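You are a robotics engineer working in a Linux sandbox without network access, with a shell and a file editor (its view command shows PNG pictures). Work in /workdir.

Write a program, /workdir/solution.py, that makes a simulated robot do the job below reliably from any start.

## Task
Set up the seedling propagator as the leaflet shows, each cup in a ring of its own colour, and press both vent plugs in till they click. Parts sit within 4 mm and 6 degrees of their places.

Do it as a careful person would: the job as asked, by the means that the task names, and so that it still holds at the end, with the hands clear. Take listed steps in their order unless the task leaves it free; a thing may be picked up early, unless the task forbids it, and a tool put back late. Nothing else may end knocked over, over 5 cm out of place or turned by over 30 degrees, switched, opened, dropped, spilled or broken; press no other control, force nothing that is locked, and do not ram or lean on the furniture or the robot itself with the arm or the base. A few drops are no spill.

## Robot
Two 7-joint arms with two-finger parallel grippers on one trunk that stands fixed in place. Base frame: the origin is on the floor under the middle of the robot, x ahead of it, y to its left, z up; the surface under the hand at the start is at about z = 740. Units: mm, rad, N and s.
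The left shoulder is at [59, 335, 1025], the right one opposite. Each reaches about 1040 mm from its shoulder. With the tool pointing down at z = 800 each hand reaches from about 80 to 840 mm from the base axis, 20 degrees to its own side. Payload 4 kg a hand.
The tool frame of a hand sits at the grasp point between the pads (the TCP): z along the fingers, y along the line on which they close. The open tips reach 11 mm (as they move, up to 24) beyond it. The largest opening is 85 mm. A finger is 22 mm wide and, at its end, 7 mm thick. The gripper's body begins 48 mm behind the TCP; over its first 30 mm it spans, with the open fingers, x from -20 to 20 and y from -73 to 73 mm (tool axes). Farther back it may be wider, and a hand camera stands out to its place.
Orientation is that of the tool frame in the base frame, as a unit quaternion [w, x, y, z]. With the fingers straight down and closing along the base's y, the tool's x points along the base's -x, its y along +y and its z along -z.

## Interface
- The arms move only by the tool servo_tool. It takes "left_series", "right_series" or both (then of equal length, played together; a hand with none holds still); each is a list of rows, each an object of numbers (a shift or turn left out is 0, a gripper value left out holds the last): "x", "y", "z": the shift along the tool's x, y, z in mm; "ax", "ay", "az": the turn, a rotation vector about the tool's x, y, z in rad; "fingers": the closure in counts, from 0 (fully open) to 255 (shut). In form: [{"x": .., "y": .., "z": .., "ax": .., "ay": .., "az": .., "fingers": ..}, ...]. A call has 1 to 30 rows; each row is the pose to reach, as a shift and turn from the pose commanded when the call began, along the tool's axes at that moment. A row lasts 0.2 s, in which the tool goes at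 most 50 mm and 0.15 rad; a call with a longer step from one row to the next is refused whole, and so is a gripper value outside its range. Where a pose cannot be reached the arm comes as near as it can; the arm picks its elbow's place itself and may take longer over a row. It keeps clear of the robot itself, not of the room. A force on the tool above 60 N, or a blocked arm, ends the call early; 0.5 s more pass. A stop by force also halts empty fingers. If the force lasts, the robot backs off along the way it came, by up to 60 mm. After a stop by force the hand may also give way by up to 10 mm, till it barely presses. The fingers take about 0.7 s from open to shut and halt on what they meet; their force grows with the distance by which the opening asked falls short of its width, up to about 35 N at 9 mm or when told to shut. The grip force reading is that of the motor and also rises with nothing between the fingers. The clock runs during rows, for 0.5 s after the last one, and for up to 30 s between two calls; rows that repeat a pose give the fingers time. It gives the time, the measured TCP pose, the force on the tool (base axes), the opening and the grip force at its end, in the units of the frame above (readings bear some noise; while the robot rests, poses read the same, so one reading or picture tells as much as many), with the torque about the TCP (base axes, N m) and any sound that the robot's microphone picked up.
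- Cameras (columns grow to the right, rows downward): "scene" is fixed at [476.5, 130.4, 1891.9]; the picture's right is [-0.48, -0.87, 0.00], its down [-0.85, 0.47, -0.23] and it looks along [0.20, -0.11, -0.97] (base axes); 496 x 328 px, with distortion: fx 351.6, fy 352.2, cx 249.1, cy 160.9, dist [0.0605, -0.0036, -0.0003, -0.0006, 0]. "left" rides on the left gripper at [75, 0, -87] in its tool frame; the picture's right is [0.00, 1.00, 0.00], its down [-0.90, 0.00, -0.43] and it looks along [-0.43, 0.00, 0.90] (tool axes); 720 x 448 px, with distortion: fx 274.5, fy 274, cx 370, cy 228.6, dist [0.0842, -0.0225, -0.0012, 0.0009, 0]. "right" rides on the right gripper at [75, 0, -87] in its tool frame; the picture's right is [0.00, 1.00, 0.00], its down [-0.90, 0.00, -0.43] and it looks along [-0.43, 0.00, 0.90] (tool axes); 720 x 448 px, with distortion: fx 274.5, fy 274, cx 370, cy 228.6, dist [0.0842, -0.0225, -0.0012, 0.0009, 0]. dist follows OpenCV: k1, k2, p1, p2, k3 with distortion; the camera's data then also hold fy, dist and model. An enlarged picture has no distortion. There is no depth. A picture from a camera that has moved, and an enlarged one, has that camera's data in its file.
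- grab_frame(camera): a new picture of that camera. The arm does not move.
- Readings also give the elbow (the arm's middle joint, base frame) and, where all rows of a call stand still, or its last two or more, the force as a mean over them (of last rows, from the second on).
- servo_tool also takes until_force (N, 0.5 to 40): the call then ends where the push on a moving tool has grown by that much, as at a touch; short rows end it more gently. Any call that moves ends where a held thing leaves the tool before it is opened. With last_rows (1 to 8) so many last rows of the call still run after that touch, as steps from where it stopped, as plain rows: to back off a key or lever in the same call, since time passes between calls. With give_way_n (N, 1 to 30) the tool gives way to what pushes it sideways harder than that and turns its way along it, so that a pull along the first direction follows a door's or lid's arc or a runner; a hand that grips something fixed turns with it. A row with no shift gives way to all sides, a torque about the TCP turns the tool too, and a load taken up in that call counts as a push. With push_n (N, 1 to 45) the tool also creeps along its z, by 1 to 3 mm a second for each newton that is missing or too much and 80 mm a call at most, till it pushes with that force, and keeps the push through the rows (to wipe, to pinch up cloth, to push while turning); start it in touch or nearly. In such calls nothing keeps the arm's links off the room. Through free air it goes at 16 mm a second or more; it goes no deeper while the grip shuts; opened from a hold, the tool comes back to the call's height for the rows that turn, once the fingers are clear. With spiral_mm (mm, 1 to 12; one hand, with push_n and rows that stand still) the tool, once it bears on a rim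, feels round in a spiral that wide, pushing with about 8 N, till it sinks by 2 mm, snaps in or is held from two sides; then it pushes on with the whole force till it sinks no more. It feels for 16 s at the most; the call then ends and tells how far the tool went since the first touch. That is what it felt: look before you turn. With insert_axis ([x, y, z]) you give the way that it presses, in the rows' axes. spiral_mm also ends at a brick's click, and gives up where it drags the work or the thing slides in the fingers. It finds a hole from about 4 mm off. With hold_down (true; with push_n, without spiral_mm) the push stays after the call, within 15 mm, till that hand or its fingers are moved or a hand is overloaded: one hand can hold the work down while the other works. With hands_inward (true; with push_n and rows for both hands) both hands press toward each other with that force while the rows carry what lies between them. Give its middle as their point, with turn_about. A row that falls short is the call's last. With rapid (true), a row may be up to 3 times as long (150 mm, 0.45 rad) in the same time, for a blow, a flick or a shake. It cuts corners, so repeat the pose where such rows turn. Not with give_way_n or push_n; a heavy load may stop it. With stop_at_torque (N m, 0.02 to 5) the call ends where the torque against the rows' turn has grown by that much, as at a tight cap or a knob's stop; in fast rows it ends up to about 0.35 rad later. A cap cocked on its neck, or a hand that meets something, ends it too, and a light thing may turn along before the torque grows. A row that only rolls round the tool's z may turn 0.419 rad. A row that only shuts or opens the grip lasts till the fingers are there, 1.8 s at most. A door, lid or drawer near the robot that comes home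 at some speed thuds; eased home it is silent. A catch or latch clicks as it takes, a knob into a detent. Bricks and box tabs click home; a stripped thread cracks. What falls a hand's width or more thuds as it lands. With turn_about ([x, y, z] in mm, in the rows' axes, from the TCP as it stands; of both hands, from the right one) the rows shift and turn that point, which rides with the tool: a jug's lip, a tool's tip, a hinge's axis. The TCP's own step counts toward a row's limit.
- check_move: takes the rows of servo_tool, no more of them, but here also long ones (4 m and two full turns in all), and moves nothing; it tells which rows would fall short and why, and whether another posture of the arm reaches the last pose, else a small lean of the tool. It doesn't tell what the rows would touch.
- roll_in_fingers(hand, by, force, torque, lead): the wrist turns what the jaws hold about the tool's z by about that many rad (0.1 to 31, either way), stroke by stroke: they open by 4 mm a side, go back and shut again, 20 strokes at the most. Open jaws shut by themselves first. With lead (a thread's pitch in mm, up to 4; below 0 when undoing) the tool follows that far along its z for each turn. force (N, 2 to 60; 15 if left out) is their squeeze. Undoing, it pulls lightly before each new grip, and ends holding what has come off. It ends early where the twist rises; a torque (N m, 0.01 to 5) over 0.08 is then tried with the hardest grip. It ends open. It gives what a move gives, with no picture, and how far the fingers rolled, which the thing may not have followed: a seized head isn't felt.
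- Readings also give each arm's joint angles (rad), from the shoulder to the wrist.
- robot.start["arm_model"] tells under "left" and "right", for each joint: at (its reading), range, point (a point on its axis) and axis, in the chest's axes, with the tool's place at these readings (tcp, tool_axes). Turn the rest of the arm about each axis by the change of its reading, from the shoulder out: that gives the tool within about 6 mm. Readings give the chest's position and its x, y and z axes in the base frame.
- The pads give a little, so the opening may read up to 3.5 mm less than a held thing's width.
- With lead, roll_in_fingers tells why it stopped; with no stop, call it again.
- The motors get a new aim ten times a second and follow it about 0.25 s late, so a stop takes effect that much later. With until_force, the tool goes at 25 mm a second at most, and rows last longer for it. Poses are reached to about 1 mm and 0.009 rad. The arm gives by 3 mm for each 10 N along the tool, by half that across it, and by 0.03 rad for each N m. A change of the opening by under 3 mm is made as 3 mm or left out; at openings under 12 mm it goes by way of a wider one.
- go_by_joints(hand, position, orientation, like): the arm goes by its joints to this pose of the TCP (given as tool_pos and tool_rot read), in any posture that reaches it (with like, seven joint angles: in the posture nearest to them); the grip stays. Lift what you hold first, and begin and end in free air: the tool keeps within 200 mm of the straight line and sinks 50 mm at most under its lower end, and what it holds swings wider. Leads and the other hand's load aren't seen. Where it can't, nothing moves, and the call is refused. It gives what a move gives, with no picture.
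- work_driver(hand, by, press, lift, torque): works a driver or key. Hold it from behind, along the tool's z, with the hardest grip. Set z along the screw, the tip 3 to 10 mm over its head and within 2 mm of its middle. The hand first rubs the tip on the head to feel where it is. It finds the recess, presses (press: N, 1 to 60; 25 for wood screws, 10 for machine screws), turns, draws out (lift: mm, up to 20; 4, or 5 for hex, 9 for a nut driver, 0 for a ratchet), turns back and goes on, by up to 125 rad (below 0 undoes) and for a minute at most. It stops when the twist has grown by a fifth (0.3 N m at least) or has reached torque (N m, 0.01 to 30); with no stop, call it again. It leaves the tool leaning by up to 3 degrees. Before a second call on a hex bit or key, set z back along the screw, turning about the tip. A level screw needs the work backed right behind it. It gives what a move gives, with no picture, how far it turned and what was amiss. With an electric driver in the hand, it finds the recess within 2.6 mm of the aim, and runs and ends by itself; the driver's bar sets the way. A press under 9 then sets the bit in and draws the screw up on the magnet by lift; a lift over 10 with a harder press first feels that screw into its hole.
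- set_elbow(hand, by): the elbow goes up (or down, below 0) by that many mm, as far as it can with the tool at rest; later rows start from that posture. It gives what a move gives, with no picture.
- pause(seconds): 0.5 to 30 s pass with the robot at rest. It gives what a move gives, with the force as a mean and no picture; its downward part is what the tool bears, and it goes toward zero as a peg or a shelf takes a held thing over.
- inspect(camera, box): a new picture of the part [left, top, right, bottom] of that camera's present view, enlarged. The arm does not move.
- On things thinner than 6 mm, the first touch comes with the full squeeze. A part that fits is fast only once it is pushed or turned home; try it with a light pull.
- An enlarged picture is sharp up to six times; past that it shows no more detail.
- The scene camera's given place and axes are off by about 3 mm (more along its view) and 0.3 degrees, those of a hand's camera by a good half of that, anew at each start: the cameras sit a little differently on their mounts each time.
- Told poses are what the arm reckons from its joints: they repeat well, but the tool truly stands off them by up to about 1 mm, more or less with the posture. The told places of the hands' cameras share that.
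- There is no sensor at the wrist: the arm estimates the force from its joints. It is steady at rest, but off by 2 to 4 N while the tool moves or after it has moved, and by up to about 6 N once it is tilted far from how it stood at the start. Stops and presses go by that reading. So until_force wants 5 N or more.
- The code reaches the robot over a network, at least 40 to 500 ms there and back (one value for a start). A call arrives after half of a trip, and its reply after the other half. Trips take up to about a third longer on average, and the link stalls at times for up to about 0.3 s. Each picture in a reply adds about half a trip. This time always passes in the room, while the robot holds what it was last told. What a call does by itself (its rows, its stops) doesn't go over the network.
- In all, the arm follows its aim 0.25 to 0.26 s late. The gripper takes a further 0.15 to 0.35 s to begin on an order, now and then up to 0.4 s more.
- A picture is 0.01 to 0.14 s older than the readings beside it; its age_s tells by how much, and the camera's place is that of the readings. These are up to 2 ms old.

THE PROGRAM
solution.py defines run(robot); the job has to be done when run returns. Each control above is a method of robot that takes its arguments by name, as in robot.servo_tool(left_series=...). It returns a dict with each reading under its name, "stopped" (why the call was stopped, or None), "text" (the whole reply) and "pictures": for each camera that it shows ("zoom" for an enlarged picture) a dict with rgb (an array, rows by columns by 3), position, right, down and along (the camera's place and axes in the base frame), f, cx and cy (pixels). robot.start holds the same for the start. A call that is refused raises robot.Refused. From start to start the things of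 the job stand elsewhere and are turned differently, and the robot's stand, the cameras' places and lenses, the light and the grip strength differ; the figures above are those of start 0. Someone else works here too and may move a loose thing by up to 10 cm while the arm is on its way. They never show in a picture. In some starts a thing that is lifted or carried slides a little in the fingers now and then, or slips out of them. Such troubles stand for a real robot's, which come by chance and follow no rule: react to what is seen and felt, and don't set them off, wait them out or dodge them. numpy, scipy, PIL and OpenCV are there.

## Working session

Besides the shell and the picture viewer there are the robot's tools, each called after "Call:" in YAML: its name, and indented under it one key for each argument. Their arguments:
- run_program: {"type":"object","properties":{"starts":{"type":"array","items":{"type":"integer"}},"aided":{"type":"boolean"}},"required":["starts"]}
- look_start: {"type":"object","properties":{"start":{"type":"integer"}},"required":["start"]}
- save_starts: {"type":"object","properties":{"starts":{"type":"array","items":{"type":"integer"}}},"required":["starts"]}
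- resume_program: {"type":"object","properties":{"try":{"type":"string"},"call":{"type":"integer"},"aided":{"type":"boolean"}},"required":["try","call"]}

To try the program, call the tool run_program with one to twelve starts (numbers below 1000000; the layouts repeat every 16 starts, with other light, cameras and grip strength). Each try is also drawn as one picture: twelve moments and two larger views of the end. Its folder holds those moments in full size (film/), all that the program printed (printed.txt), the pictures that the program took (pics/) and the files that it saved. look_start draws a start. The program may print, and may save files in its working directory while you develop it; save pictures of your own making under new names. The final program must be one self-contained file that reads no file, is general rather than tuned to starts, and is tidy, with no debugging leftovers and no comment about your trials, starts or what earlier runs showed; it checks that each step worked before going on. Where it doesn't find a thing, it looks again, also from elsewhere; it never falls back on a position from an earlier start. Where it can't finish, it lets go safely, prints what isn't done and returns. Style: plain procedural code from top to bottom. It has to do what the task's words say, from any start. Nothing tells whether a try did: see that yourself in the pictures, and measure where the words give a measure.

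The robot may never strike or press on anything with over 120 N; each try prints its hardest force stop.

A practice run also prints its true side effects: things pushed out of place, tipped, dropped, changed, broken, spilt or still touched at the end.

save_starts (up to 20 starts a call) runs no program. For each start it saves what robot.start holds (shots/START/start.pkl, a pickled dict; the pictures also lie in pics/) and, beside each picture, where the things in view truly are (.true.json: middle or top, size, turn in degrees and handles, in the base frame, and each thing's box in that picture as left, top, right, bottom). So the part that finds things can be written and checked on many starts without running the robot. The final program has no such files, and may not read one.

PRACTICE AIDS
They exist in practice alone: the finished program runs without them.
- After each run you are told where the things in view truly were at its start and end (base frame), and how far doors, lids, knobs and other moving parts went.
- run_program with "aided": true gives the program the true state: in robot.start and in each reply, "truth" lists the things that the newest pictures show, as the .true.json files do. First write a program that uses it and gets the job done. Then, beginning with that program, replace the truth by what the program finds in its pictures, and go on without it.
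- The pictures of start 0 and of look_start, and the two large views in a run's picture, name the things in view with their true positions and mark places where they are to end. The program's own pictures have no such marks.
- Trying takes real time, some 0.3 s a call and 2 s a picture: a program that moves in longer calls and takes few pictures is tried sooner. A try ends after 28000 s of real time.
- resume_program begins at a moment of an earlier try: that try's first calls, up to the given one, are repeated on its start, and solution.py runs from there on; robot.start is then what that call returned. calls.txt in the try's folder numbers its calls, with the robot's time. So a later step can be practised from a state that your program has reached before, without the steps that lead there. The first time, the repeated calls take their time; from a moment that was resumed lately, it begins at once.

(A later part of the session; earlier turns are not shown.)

```bash
cd /workdir; cat build.sh; wc -l src/*.py; cat src/a_head.py src/b_vision.py
```

```text
#!/bin/bash
# usage: build.sh final|dev|survey
cd /workdir; cat src/[a-f]_*.py > final.py
case $1 in
 final) cp final.py solution.py;;
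 dev) (cat final.py src/z_dev.py; echo "SURVEY_ONLY = False") > solution.py;;
 survey) (cat final.py src/z_dev.py; echo "SURVEY_ONLY = True") > solution.py;;
esac
python3 -m py_compile solution.py && wc -l final.py; python3 -m pyflakes final.py 2>/dev/null
  146 src/a_head.py
  220 src/b_vision.py
  107 src/c_world.py
  157 src/d_motion.py
   96 src/e_plan.py
   15 src/exp_common.py
  275 src/f_job.py
   26 src/st.py
   43 src/stats.py
    8 src/t1.py
   14 src/t2.py
   15 src/t3.py
   22 src/t4.py
   10 src/t5.py
    8 src/t6.py
   14 src/t7.py
    8 src/t8.py
   32 src/t9.py
   20 src/vt.py
   84 src/z_dev.py
 1320 total
"""Sets up the seedling propagator: legs, deck, cups, dome and vent plugs, in the leaflet's order.

A pose of a thing is [x, y, yaw in degrees, height of its underside above the table].
A station of a hand is [x, y, z, az, tilt]: its TCP, the heading of its camera side and its lean from the vertical.
"""
from functools import lru_cache
from itertools import islice, product

import cv2
import numpy as np
from scipy.spatial.transform import Rotation

TABLE = 740.0
SIDE = {'left': 1, 'right': -1}
WRIST = 309.5
REACH = 718.0

SOCKETS = [(-99, 62.5), (99, 62.5), (-99, -62.5), (99, -62.5)]
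RINGS = [(0, 42), (-66, 42), (66, 42), (0, -42), (-66, -42), (66, -42)]
VENTS = [(-75, 0), (75, 0)]

# The leaflet's steps: for each part its carrier, its places on that, and its height above the base's underside.
STEPS = {'leg': ('base', SOCKETS, 4), 'deck': ('base', [(0, 0)], 38), 'cup': ('deck', RINGS, 9),
         'dome': ('base', [(0, 0)], 18), 'plug': ('dome', VENTS, 125)}
ROUND = ('leg', 'cup', 'plug')

# Things as upright blocks: middle (u, v), half sizes, rounding, top. The table's blocks are walls at its ends.
SHAPES = {
    'table': [(u, 0, 100, 2000, 0, 2000) for u in (-705, 705)],
    'leaflet': [(0, v + 100, 210, 100, 0, 1.7 * (v + 20)) for v in range(0, 141, 20)],
    'base': [(0, 0, 130, 95, 0, 18), *[(0, v, 130, 1.5, 0, 30) for v in (-93.5, 93.5)],
             *[(u, 0, 1.5, 95, 0, 30) for u in (-128.5, 128.5)]],
    'deck': [(0, 0, 110, 75, 0, 4), (0, 0, 25, 3, 0, 32)],
    'dome': [(0, 0, 125, 90, 0, 105), (0, 0, 30, 6, 0, 131)],
    'leg': [(0, 0, 0, 0, 11, 33), (0, 0, 0, 0, 3, 45)],
    'cup': [(0, 0, 0, 0, 22.5, 50), (0, 0, 0, 0, 18, 85)],
    'plug': [(0, 0, 0, 0, 13, 19)],
}

S = {}


class Mishap(Exception):
    """A step didn't work."""


# ---------------------------------------------------------------- geometry

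def unit(az):
    return np.array([np.cos(np.radians(az)), np.sin(np.radians(az)), 0.0])


def up(h):
    return np.array([0.0, 0.0, h])


def wrap(angle, period=360.0):
    return (angle + period / 2) % period - period / 2


def apart(a, b):
    return float(np.hypot(a[0] - b[0], a[1] - b[1]))


def place(pose, uv=(0, 0), h=0.0):
    """The points at uv in a thing's own axes, h above its underside."""
    return np.r_[pose[:2], TABLE + pose[3] + h] + np.asarray(uv, float) @ [unit(pose[2]), unit(pose[2] + 90)]


def within(pose, points, half_u, half_v):
    """Whether all the points lie in a rectangle round a pose."""
    uv = (points[..., :2] - pose[:2]) @ np.c_[unit(pose[2]), unit(pose[2] + 90)][:2]
    return bool((np.abs(uv) <= (half_u, half_v)).all())


def circle(radius, n, centre=(0, 0)):
    a = np.linspace(0, 2 * np.pi, n, endpoint=False)
    return np.c_[np.cos(a), np.sin(a)] * radius + centre


def patch(us, vs):
    return np.array([(u, v) for u in us for v in vs], float)


def frame(half_u, half_v, gap=8.0, corner=0.0):
    """Points along a rectangle's sides."""
    us = np.linspace(corner - half_u, half_u - corner, int(2 * half_u / gap) + 1)
    vs = np.linspace(corner - half_v, half_v - corner, int(2 * half_v / gap) + 1)
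    return np.vstack([patch(us, (-half_v, half_v)), patch((-half_u, half_u), vs)])


@lru_cache(maxsize=None)
def underside(kind):
    _, _, half_u, half_v, radius, _ = SHAPES[kind][0]
    return circle(radius, 8) if radius else patch(np.linspace(-half_u, half_u, 11), np.linspace(-half_v, half_v, 9))


def axes(station):
    (ca, ct), (sa, st) = np.cos(np.radians(station[3:])), np.sin(np.radians(station[3:]))
    return np.array([[ca * ct, sa, ca * st], [sa * ct, -ca, sa * st], [st, 0, -ct]])


def shifted(station, rise=0.0, back=0.0):
    return station + np.r_[up(rise) - back * unit(station[3]), 0, 0]


def wrist(station):
    return station[:3] - WRIST * axes(station)[:, 2]


def arm(hand, station):
    """The line from the shoulder to the wrist."""
    return wrist(station) - (59, 335 * SIDE[hand], 1025)


def tip(width):
    """How far the fingertips reach beyond the TCP at an opening."""
    return np.sqrt(57.5 ** 2 - (width / 2 - 5.7) ** 2) - 33.0


def finger_points(width):
    """The outline of the finger on the tool's +y side."""
    sections = ((0, 11, 7), (9, 11, 9), (18, 11, 13), (28, 13, 18), (38, 14, 24), (50, 19, 32), (62, 20, 32))
    return np.array([(x, width / 2 + y, tip(width) - back) for back, half, thick in sections
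                     for x in (-half, 0, half) for y in np.linspace(0, thick, 2 if thick < 15 else 3)])


@lru_cache(maxsize=None)
def tool_points(width):
    """The outline of fingers, gripper body, wrist and camera in the tool frame."""
    finger = finger_points(width)
    body = [(x, y, z) for z in (-55, -68) for x in (-20, 20) for y in np.linspace(-1, 1, 11) * max(width / 2 + 31, 58)]
    neck = [(x * (40 if z > -130 else 48), y * (64 if z > -90 else 48), z)
            for z in range(-78, -311, -16) for x, y in circle(1, 20)]
    camera = [(x, y, z) for x in (55, 75, 100) for y in (-22, 0, 22) for z in (-80, -125)]
    return np.vstack([finger, finger * [1, -1, 1], body, neck, camera])


def gaps(points, solid):
    """How far points stay from each of the blocks."""
    c, s = np.cos(np.radians(solid[:, 2])), np.sin(np.radians(solid[:, 2]))
    dx, dy = points[:, :1] - solid[:, 0], points[:, 1:2] - solid[:, 1]
    du = np.maximum(np.abs(dx * c + dy * s) - solid[:, 3], 0)
    dv = np.maximum(np.abs(dy * c - dx * s) - solid[:, 4], 0)
    side = np.maximum(np.sqrt(du * du + dv * dv) - solid[:, 5], 0)
    return np.sqrt((side ** 2 + np.maximum(points[:, 2:] - solid[:, 6], 0) ** 2).min(0))

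# ---------------------------------------------------------------- seeing

RED, GREEN, BLUE = np.eye(3)
ANY = np.zeros(3)


def round_edge(radius, top, low, rises, centre=(0, 0)):
    """A circular edge; a radius below 0 is a hole. The colour `rises` grows on leaving the material."""
    out = circle(1, int(np.clip(3 * abs(radius), 12, 48)))
    return [(*(centre + abs(radius) * n), *(np.sign(radius) * n), top, low, *rises) for n in out]


def straight_edges(half_u, half_v, top, low, rises, gap, corner):
    return [(u, v, np.trunc(u / half_u), np.trunc(v / half_v), top, low, *rises)
            for u, v in frame(half_u, half_v, gap, corner)]


def vent_edges(centre):
    return round_edge(13.5, 110.5, 105, RED, centre) + round_edge(-8.2, 109.5, 105, RED, centre)


# Edges for exact fits: place, outward normal, height of the wall's top and foot, colour step.
EDGES = {kind: np.array(rows, float) for kind, rows in {
    'base': straight_edges(130, 95, 29.5, 0.5, RED, 4, 10),
    'deck': [row for uv in RINGS for row in round_edge(27.7, 6, 4.5, -RED, uv) + round_edge(-23, 6, 4.5, -RED, uv)],
    'dome': vent_edges(VENTS[0]) + vent_edges(VENTS[1]) + straight_edges(30, 6, 130, 105, RED, 2, 3),
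    'vent': vent_edges((0, 0)),
    'plug': round_edge(7, 19, 19, -BLUE) + round_edge(13, 16.5, 5, BLUE),
    'cup': round_edge(-20.3, 47.5, 44, -RED) + round_edge(22.5, 47.5, 33, ANY),
    'leg': round_edge(11, 5.5, 0.5, 4 * (GREEN - BLUE)) + round_edge(7.4, 33, 6, ANY) + 3 * round_edge(2.3, 45, 45, -GREEN),
    'flange': round_edge(11, 5.5, 0.5, 4 * (GREEN - BLUE)),
}.items()}

# Patterns for searching: colour class, whether it is wanted there, height, places.
PATTERNS = {
    'table': [('lit', True, 0, frame(588, 338, 12)), ('lit', False, 0, frame(612, 362, 12))],
    'base': [('green', True, 27, frame(127, 92)), ('green', False, 15, frame(146, 111))],
    'deck': [('dark', True, 4, np.vstack([frame(105, 72.5, 8, 20), patch((-95, -80, -65, -50, 50, 65, 80, 95), (-8, 8))])),
             ('dark', False, 5, np.vstack([circle(25.3, 16, uv) for uv in RINGS]))],
    'dome': [('green', True, 109, np.vstack([circle(11, 12, uv) for uv in VENTS])),
             ('green', True, 126, patch(range(-25, 26, 5), (-2.5, 0, 2.5))),
             ('green', False, 108, np.vstack([circle(r, 12, uv) for uv in VENTS for r in (3, 21)]))],
    'leaflet': [('grey', True, 8, patch(range(-205, 206, 10), (5,))), ('grey', True, 70, patch(range(-205, 206, 10), (41,))),
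                ('table', True, 0, patch(range(-205, 206, 10), (-10,))), ('table', True, 0, patch((-228, -220, 220, 228), (0, 5)))],
    'cup': [('plant', True, 45, np.vstack([circle(r, 16) for r in (6, 12, 17)])), ('plant', False, 46, circle(25, 32))],
    'plug': [('orange', True, 18, circle(10.3, 16)), ('orange', False, 19, circle(2.5, 4)), ('orange', False, 12, circle(21, 16))],
    'leg': [('metal', True, 4, circle(8.5, 16)), ('metal', True, 25, circle(3.5, 6)),
            ('ground', True, 2, np.vstack([circle(r, 24) for r in (15, 21)]))],
}
CLEAR_MATCH = 0.25
CELL = 2.5
GRID_X, GRID_Y = np.arange(400, 1300, CELL), np.arange(-850, 850, CELL)


def ramp(value, zero, one):
    return np.clip((value - zero) / (one - zero), 0, 1)


def pixels(pic, points):
    """Where points of the base frame fall in a picture; those out of its view fall far outside."""
    ray = (points - pic['position']) @ np.c_[pic['right'], pic['down'], pic['along']]
    depth = np.maximum(ray[..., 2], 1.0)
    x, y = ray[..., 0] / depth, ray[..., 1] / depth
    k1, k2, p1, p2, k3 = pic.get('dist', np.zeros(5))
    r2 = np.minimum(x * x + y * y, 2.5)
    gain = 1 + r2 * (k1 + r2 * (k2 + r2 * k3))
    x, y = x * gain + 2 * p1 * x * y + p2 * (r2 + 2 * x * x), y * gain + p1 * (r2 + 2 * y * y) + 2 * p2 * x * y
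    uv = np.stack([pic['cx'] + pic['f'] * x, pic['cy'] + pic.get('fy', pic['f']) * y], -1)
    return np.clip(uv, -2000, 3000).astype(np.float32)


def sample(image, uv):
    return cv2.remap(image, uv, None, cv2.INTER_LINEAR)


def log_colours(pic):
    """Red and blue against green, and brightness, as logarithms."""
    r, g, b = np.log(cv2.GaussianBlur(pic['rgb'].astype(np.float32), (0, 0), 0.8) + 6).transpose(2, 0, 1)
    return np.dstack([r - g, b - g, g])


def table_tint(pics):
    """The commonest colour in front of the robot is the table's; it serves as each camera's white balance."""
    points = np.stack(np.meshgrid(np.arange(560, 1000, 4), np.arange(-500, 500, 4), [TABLE]), -1)[:, :, 0]
    seen = np.vstack([sample(log_colours(pic), pixels(pic, points)).reshape(-1, 3) for pic in pics])
    seen = seen[seen[:, 2] > 0]
    seen = seen[seen[:, 2] > np.percentile(seen[:, 2], 35), :2]
    tint = np.median(seen, 0)
    for radius in (0.1, 0.06, 0.04, 0.03, 0.03):
        tint = np.median(seen[np.linalg.norm(seen - tint, axis=1) < radius], 0)
    return tint


def develop(pic, p, R, width, tint):
    """Adds to a hand camera's picture what the fingers leave free, its levelled colours and its colour classes."""
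    free = np.ones(pic['rgb'].shape[:2], np.float32)
    finger = finger_points(width)
    finger = (finger - [0, width / 2, 0]) * [1, 0.7, 1] + [0, width / 2, 0]
    knuckle = np.vstack([finger[finger[:, 2] < tip(width) - 30], [(x, y, -58) for x in (-20, 20) for y in (8, 60)]])
    body = np.array([(x, y, z) for x in (-20, 20) for y in (-60, 60) for z in (-48, -60)])
    for part in (finger[finger[:, 2] > tip(width) - 40], knuckle, body):
        for mirror in ([1, 1, 1], [1, -1, 1]):
            cv2.fillConvexPoly(free, cv2.convexHull(pixels(pic, p + part * mirror @ R.T).round().astype(np.int32)), 0)
    free[[0, -1]] = free[:, [0, -1]] = 0
    a, b, light = (log_colours(pic) - np.r_[tint, 0].astype(np.float32)).transpose(2, 0, 1)
    plain = ramp(np.hypot(a, b), 0.07, 0.03)
    level = np.percentile(light[(plain > 0.5) | (light > np.percentile(light, 99))], 65)
    light = light - level
    green = ramp(a, -0.08, -0.25) * ramp(b - 0.6 * a, -0.3, -0.1)
    table = plain * ramp(light, -1.0, -0.7)
    grey = ramp(b, 0.015, 0.06) * ramp(abs(a + 0.04), 0.14, 0.08) * ramp(light, -1.1, -0.8)
    pic.update(
        free=cv2.erode(free, np.ones((5, 5))), green=green, table=table, grey=grey, ground=np.maximum(table, green),
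        levelled=cv2.GaussianBlur(pic['rgb'].astype(np.float32), (0, 0), 0.7) / np.exp(level + np.r_[tint[0], 0, tint[1]]).astype(np.float32),
        lit=table * ramp(light, -0.48, -0.29),
        metal=grey * ramp(light, 0.2, 0.08),
        dark=ramp(light, -0.45, -0.8) * ramp(np.hypot(a, b - 0.05), 0.35, 0.2),
        plant=ramp(0.6 * np.minimum(a, 0) - b, 0.1, 0.26) * ramp(a, 0.11, 0.05),
        orange=ramp(a, 0.12, 0.3) * ramp(-b - 0.25 * a, 0.0, 0.06),
        red=ramp(a, 0.15, 0.4) * ramp(-b - 0.5 * a, 0.1, -0.05),
        yellow=ramp(a, 0.03, 0.08) * ramp(-b - 1.5 * a, 0.1, 0.3))
    return pic


def plan_view(pics, colour, height, xs, ys):
    """A colour class as seen from above on the level at a height: its weighted sum over the pictures, and the weight."""
    points = np.stack(np.meshgrid(xs, ys, [TABLE + height], indexing='ij'), -1)[:, :, 0]
    total, weight = np.zeros((2, len(xs), len(ys)), np.float32)
    for pic in pics:
        uv, ray = pixels(pic, points), points - pic['position']
        steep = ray[..., 2] ** 2 / (ray ** 2).sum(-1)
        w = sample(pic['free'], uv) * steep * (steep > 0.2)
        total += w * sample(pic[colour], uv)
        weight += w
    return total / np.maximum(weight, 1e-3) * (weight > 0), (weight > 0).astype(np.float32)


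def find(pics, kind, height=0.0, near=None, span=30.0, yaws=(0,), most=1):
    """The best matches of a thing's pattern as (score, pose), anywhere or within a span of a place."""
    size = max(np.linalg.norm(layer[3], axis=1).max() for layer in PATTERNS[kind])
    xs, ys = GRID_X, GRID_Y
    if near is not None:
        xs, ys = (c + CELL * np.arange(-int((span + size) / CELL) - 2, int((span + size) / CELL) + 3) for c in near[:2])
    views = [plan_view(pics, colour, height + h, xs, ys) for colour, _, h, _ in PATTERNS[kind]]
    best, best_yaw = np.zeros((2, len(xs), len(ys)), np.float32)
    for yaw in yaws:
        score = np.ones_like(best)
        for (_, wanted, _, places), (share, seen) in zip(PATTERNS[kind], views):
            cells = np.round(places @ np.array([unit(yaw)[:2], unit(yaw + 90)[:2]]) / CELL).astype(int)
            half = np.abs(cells).max()
            kernel = np.zeros((2 * half + 1,) * 2, np.float32)
            np.add.at(kernel, tuple((cells + half).T), 1 / len(cells))
            hits, visible = (cv2.filter2D(m, -1, kernel, borderType=cv2.BORDER_CONSTANT) for m in (share, seen))
            score *= np.clip((hits if wanted else visible - hits) / np.maximum(visible, 0.6), 0, 1)
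        best_yaw[score > best] = yaw
        best = np.maximum(best, score)
    if near is not None:
        best *= np.hypot(xs[:, None] - near[0], ys - near[1]) <= span
    matches = []
    for _ in range(most):
        i, j = np.unravel_index(best.argmax(), best.shape)
        matches.append((float(best[i, j]), np.array([xs[i], ys[j], best_yaw[i, j], height])))
        best *= np.hypot(xs[:, None] - xs[i], ys - ys[j]) > 1.3 * size
    return matches


def edge_match(pic, kind, poses, blur):
    """For each pose, how clearly the picture shows the thing's edges there (0 to 1)."""
    edges = EDGES[kind]
    turn = np.exp(1j * np.radians(poses[:, 2:3]))
    at = poses[:, :1] + 1j * poses[:, 1:2] + turn * (edges[:, 0] + 1j * edges[:, 1])
    out = turn * (edges[:, 2] + 1j * edges[:, 3])
    eye = pic['position']
    wall_seen = ((eye[0] + 1j * eye[1] - at) * out.conj()).real > 0
    z = TABLE + poses[:, 3:] + np.where(wall_seen, edges[:, 5], edges[:, 4])
    gap = max(1.3 * (eye[2] - z.mean()) / pic['f'], blur)
    inner, outer = (pixels(pic, np.dstack([q.real, q.imag, z])) for q in (at - gap * out, at + gap * out))
    step = sample(pic['levelled'], outer) - sample(pic['levelled'], inner)
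    step = np.where(edges[:, 6:].any(1), np.maximum((step * edges[:, 6:]).sum(-1), 0), np.abs(step).mean(-1))
    visible = sample(pic['free'], inner) * sample(pic['free'], outer)
    return (step / (step + 0.15) * visible).sum(1) / max(visible.sum(1).max(), 0.25 * len(edges))


def fit(pic, kind, pose, span=4.0):
    """Refines a pose by the thing's edges; gives the match and the pose. Big things get some play in height, too."""
    size = np.abs(EDGES[kind][:, :2]).max()
    turns = np.degrees(1 / size) if size > 50 else 0.0
    best = pose
    for step, n in ((span / 6, 6), (0.6, 2), (0.4, 1), (0.4, 1), (0.2, 1), (0.2, 1), (0.1, 1), (0.1, 1)):
        k = np.arange(-n, n + 1) * step
        tries = best + np.stack(np.meshgrid(k, k, k[::1 + (n > 2)] * turns if turns else [0.0],
                                            k * 2 if turns and n < 6 else [0.0]), -1).reshape(-1, 4)
        match = edge_match(pic, kind, tries, 0.7 * step) * (1 - 0.001 * (tries[:, 3] - pose[3]) ** 2)
        best = tries[match.argmax()]
    return float(match.max()), np.r_[best[:3], pose[3]]


def share(pics, colour, points):
    """How much of a colour class the pictures show at the points; NaN if these are mostly hidden."""
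    uvs = [pixels(pic, points[None]) for pic in pics]
    seen = sum(sample(pic['free'], uv).sum() for pic, uv in zip(pics, uvs))
    shown = sum((sample(pic[colour], uv) * sample(pic['free'], uv)).sum() for pic, uv in zip(pics, uvs))
    return shown / seen if seen > 0.6 * len(points) else np.nan


def shows(pics, kind, pose):
    """False if the pictures clearly show no such thing at a pose."""
    colour, _, h, places = PATTERNS[kind][0]
    return not share(pics, colour, place(pose, places, h)) < 0.15


def colour_at(pics, points):
    """The colour of a cup or ring, from points on it."""
    red, yellow = (share(pics, colour, points) for colour in ('red', 'yellow'))
    return ('red' if red > yellow else 'yellow') if max(red, yellow) > 0.1 else 'white'


def cup_colour(pics, pose):
    return colour_at(pics, np.vstack([place(pose, circle(r, 16), h) for r, h in ((22, 46), (22, 38), (15, 25))]))
```

```bash
cd /workdir; cat src/c_world.py src/d_motion.py
```

```text
# ---------------------------------------------------------------- what stands where

def things(*kinds):
    return [thing for thing in S['things'] if thing['kind'] in kinds]


def the(kind):
    return things(kind)[0]


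def loose(kind, colour=None):
    return [thing for thing in things(kind) if thing['slot'] is None and thing['colour'] == colour]


def open_slots(kind):
    taken = [thing['slot'] for thing in things(kind)]
    return [slot for slot in range(len(STEPS[kind][1])) if slot not in taken]


def slot_pose(kind, slot, carrier=None):
    _, places, height = STEPS[kind]
    carrier = the('base')['pose'] if carrier is None else carrier
    return np.r_[place(carrier, places[slot])[:2], carrier[2], height]


def slot_colour(kind, slot):
    return S['rings'][slot] if kind == 'cup' else None


def set_base(pose):
    """Notes where the base is, and with it all that has been fitted."""
    base = the('base')
    base['pose'] = np.r_[pose[:2], base['pose'][2] + wrap(pose[2] - base['pose'][2], 180), 0]
    for thing in S['things']:
        if thing['slot'] is not None:
            thing['pose'] = slot_pose(thing['kind'], thing['slot'])


def on_table(points):
    return within(the('table')['pose'], points, 595, 345)


def blocks(but=None):
    """All that a hand has to keep off: x, y, yaw, half sizes, rounding and top of each block."""
    rows = [(*place(thing['pose'], (u, v))[:2], thing['pose'][2], *size, TABLE + thing['pose'][3] + top)
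            for thing in S['things'] if thing is not but for u, v, *size, top in SHAPES[thing['kind']]]
    return np.array(rows, float).reshape(-1, 7)


def sightings(pics, kind, height=0.0, least=0.4, near=None, span=30.0):
    """The poses at which the pictures show things of a kind that aren't fitted yet, the clearest first."""
    yaws = (0,) if kind in ROUND else range(-130, -49, 2) if kind in ('table', 'leaflet') else range(-180, 0, 3)
    fitted = [thing['pose'] for thing in things(kind) if thing['slot'] is not None]
    return [pose for score, pose in find(pics, kind, height, near, span, yaws, most=10)
            if score > least and all(apart(pose, other) > 25 for other in fitted)
            and (kind == 'table' or on_table(place(pose, (0, 150 if kind == 'leaflet' else 0))))]


def missing(pics):
    """The fitted parts that ought to be in plain view, and aren't there."""
    exposed = 'leg' if open_slots('deck') else 'cup' if open_slots('dome') else 'plug'
    return [thing for thing in things(exposed) if thing['slot'] is not None and not shows(pics, exposed, thing['pose'])]


def take_stock(pics):
    """Lists anew all that isn't fitted yet."""
    for kind in ('table', 'leaflet', 'base'):
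        poses = sightings(pics, kind, least=0.3)
        if not things(kind):
            if not poses:
                raise Mishap('the %s was not found' % kind)
            S['things'].append(dict(kind=kind, pose=poses[0], colour=None, slot=None))
        elif poses and kind == 'base':
            set_base(poses[0])
        elif poses:
            the(kind)['pose'] = poses[0]
    for thing in missing(pics):
        thing['slot'] = None
    S['things'] = [thing for thing in S['things'] if thing['kind'] not in STEPS or thing['slot'] is not None]
    base = the('base')['pose']
    for kind, (_, _, height) in STEPS.items():
        wanted = len(open_slots(kind))
        if wanted:
            poses = [pose for pose in sightings(pics, kind) if not within(base, pose, 130, 95)]
            if len(poses) < wanted:
                poses += sightings(pics, kind, height, near=base, span=125)
            S['things'] += [dict(kind=kind, pose=pose, colour=cup_colour(pics, pose) if kind == 'cup' else None, slot=None)
                            for pose in poses[:wanted]]


def stray_in(pic, near):
    """The kind of a part that the picture shows where none is known to be."""
    for kind in STEPS:
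        for pose in sightings([pic], kind, 0.0, 0.7, near, 200) if open_slots(kind) else ():
            if all(apart(pose, thing['pose']) > 20 for thing in things(kind)) and not within(the('base')['pose'], pose, 130, 95):
                return kind
    return None


def locate(pic, kind, pose, span):
    """The exact pose of a thing that stands within a span of where it was; None if the picture doesn't show it."""
    yaws = (0,) if kind in ROUND else pose[2] + np.arange(-30, 31, 3)
    rough = find([pic], kind, pose[3], pose, span, yaws)[0][1]
    match, exact = max((fit(pic, kind, start, 6.0) for start in (pose, rough)), key=lambda result: result[0])
    return exact if match > CLEAR_MATCH else None


# ---------------------------------------------------------------- moving

def tool(hand):
    """The measured place and axes of a hand."""
    w, x, y, z = S['now'][hand + '_tool_rot']
    return np.array(S['now'][hand + '_tool_pos']), Rotation.from_quat([x, y, z, w]).as_matrix()


def stance(hand):
    """The measured station of a hand."""
    p, R = tool(hand)
    return np.r_[p, np.degrees(np.arctan2([R[0, 1], R[2, 0]], [-R[1, 1], -R[2, 2]]))]


def opening(hand):
    return S['now'][hand + '_gripper_width']


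def closure(width):
    return int(round(np.interp(width, [0, 8.8, 18.3, 35.3, 52.3, 68.5, 85], [255, 230, 200, 150, 100, 50, 0])))


def servo(hand, rows, **options):
    """Plays rows; gives why they were stopped, if they were."""
    S['now'] = S['robot'].servo_tool(**{hand + '_series': rows}, **options)
    S['heard'] += str(S['now'].get('heard') or '')
    return S['now']['stopped']


def fingers(hand, width):
    servo(hand, [dict(fingers=closure(width))])


def sweep(a, b, step):
    """The stations from a to b. The wrist goes straight, which keeps it within reach."""
    def stations(n):
        line = np.linspace(a, b, n + 1)
        line[:, :2] += (np.linspace(wrist(a), wrist(b), n + 1) - [wrist(station) for station in line])[:, :2]
        return line
    pace = np.linalg.norm(np.diff(stations(8)[:, :3], axis=0), axis=1).max()
    return list(stations(int(max(8 * pace / step, np.linalg.norm(b[3:] - a[3:]) / 7)) + 1)[1:])


def move(hand, *stations, width=None, step=35.0, **options):
    """Takes a hand through the stations. Only a move that feels its way may end short of them."""
    path = [stance(hand)]
    for station in stations:
        path += sweep(path[-1], station, step)
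    path = path[1:] + ([] if options else path[-1:])
    p, R = tool(hand)
    for first in range(0, len(path), 24):
        part = path[first:first + 24]
        steps = [np.r_[R.T @ (station[:3] - p), Rotation.from_matrix(R.T @ axes(station)).as_rotvec()] for station in part]
        grip = {} if width is None else dict(fingers=closure(width))
        stopped = servo(hand, [dict(zip(('x', 'y', 'z', 'ax', 'ay', 'az'), map(float, row)), **grip) for row in steps], **options)
        p, R = part[-1][:3], axes(part[-1])
        if options and stopped:
            return
        if stopped or np.linalg.norm(tool(hand)[0] - p) > 15:
            raise Mishap('the %s hand did not get through: %s' % (hand, stopped or 'it fell short'))


def settle(hand, station):
    """Takes a hand to a station as exactly as it goes."""
    for _ in range(3):
        miss = stance(hand) - station
        if np.hypot(*miss[:2]) < 0.6 and abs(miss[2]) < 3 and np.abs(miss[3:]).max() < 0.4:
            break
        move(hand, station, step=20)


def feel_down(hand, station, step, force):
    """Lowers a hand to a station, or till it touches; gives how far above the station it is then."""
    move(hand, station, step=step, until_force=force)
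    return stance(hand)[2] - station[2]


def clearance(stations, points, solid):
    return min(gaps(station[:3] + points @ axes(station).T, solid).min(initial=99) for station in stations)


def route(hand, a, b, points, solid):
    """A way from a to b for points of the tool frame, high enough to pass over any loose part: its clearance, its stations."""
    floor = max(a[2], b[2], TABLE + 105 - (points @ axes(a).T)[:, 2].min())
    best = (-1.0, [])
    for rise, back in sorted(patch(range(0, 181, 30), (0, 70, 140, 210)), key=sum):
        via = [shifted(end, floor + rise - end[2], d) for end, d in ((a, 0), (a, back), (b, back), (b, 0))]
        path = [via[0]] + [station for i in range(3) for station in sweep(via[i], via[i + 1], 25)]
        if all(270 < np.linalg.norm(arm(hand, station)) < REACH + 8 for station in path):
            gap = clearance(path, points, solid)
            if gap > best[0] + 1:
                best = (gap, (via if back else via[::3]) + [b])
            if gap > 24:
                break
    return best


def hand_outline(hand):
    """Points of a hand and of its load, in the tool frame."""
    points = tool_points(round(opening(hand)) if S['load'] else 85)[::3]
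    return np.vstack([points, S['load']['outline']]) if S['load'] else points


def travel(hand, station):
    """Takes a hand to a station round all that is known; an empty hand opens on the way."""
    load = S['load']
    gap, stations = route(hand, stance(hand), station, hand_outline(hand), blocks(load and load['thing']))
    if gap < 5:
        raise Mishap('there is no free way for the %s hand' % hand)
    move(hand, *stations, width=None if load else 85)


def parking(hand):
    return np.array([480.0, 370 * SIDE[hand], 1000, 0, 25])


def park(hand):
    if np.linalg.norm(stance(hand) - parking(hand)) > 20:
        travel(hand, parking(hand))


def make_room(hand):
    park('left' if hand == 'right' else 'right')


def unfold(hand):
    """Turns a hand's camera to the front, the way round that its last joint allows."""
    model = S['robot'].start['arm_model'][hand]
    way = float(np.sign(model['at'][6] * model['axis'][6][2]))
    servo(hand, [dict(az=0.14 * way), dict(az=0.28 * way)])
    spot = (480.0, 300 * SIDE[hand], 1020)
    move(hand, np.r_[spot, 150 * way, 0], np.r_[spot, 0, 0], parking(hand), width=85)


def shoot(hand):
    return S['robot'].grab_frame(camera=hand)['pictures'][hand], *tool(hand), opening(hand)


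def look(hand):
    return develop(*shoot(hand), S['tint'][hand])


def survey(count):
    """Looks over the whole table with both hands, each time from other places."""
    dx, dy = circle(45, 5)[count % 5] if count else (0, 0)
    pics = []
    for hand, side in SIDE.items():
        make_room(hand)
        shots = []
        for x, y, z, tilt in ((520, 350, 1020, 27), (740, 350, 1050, 42), (560, 60, 1020, 30)):
            travel(hand, np.array([x + dx, y * side - 40 + dy, z, 0, tilt]))
            shots.append(shoot(hand))
        S['tint'][hand] = table_tint([shot[0] for shot in shots])
        pics += [develop(*shot, S['tint'][hand]) for shot in shots]
    take_stock(pics)
```

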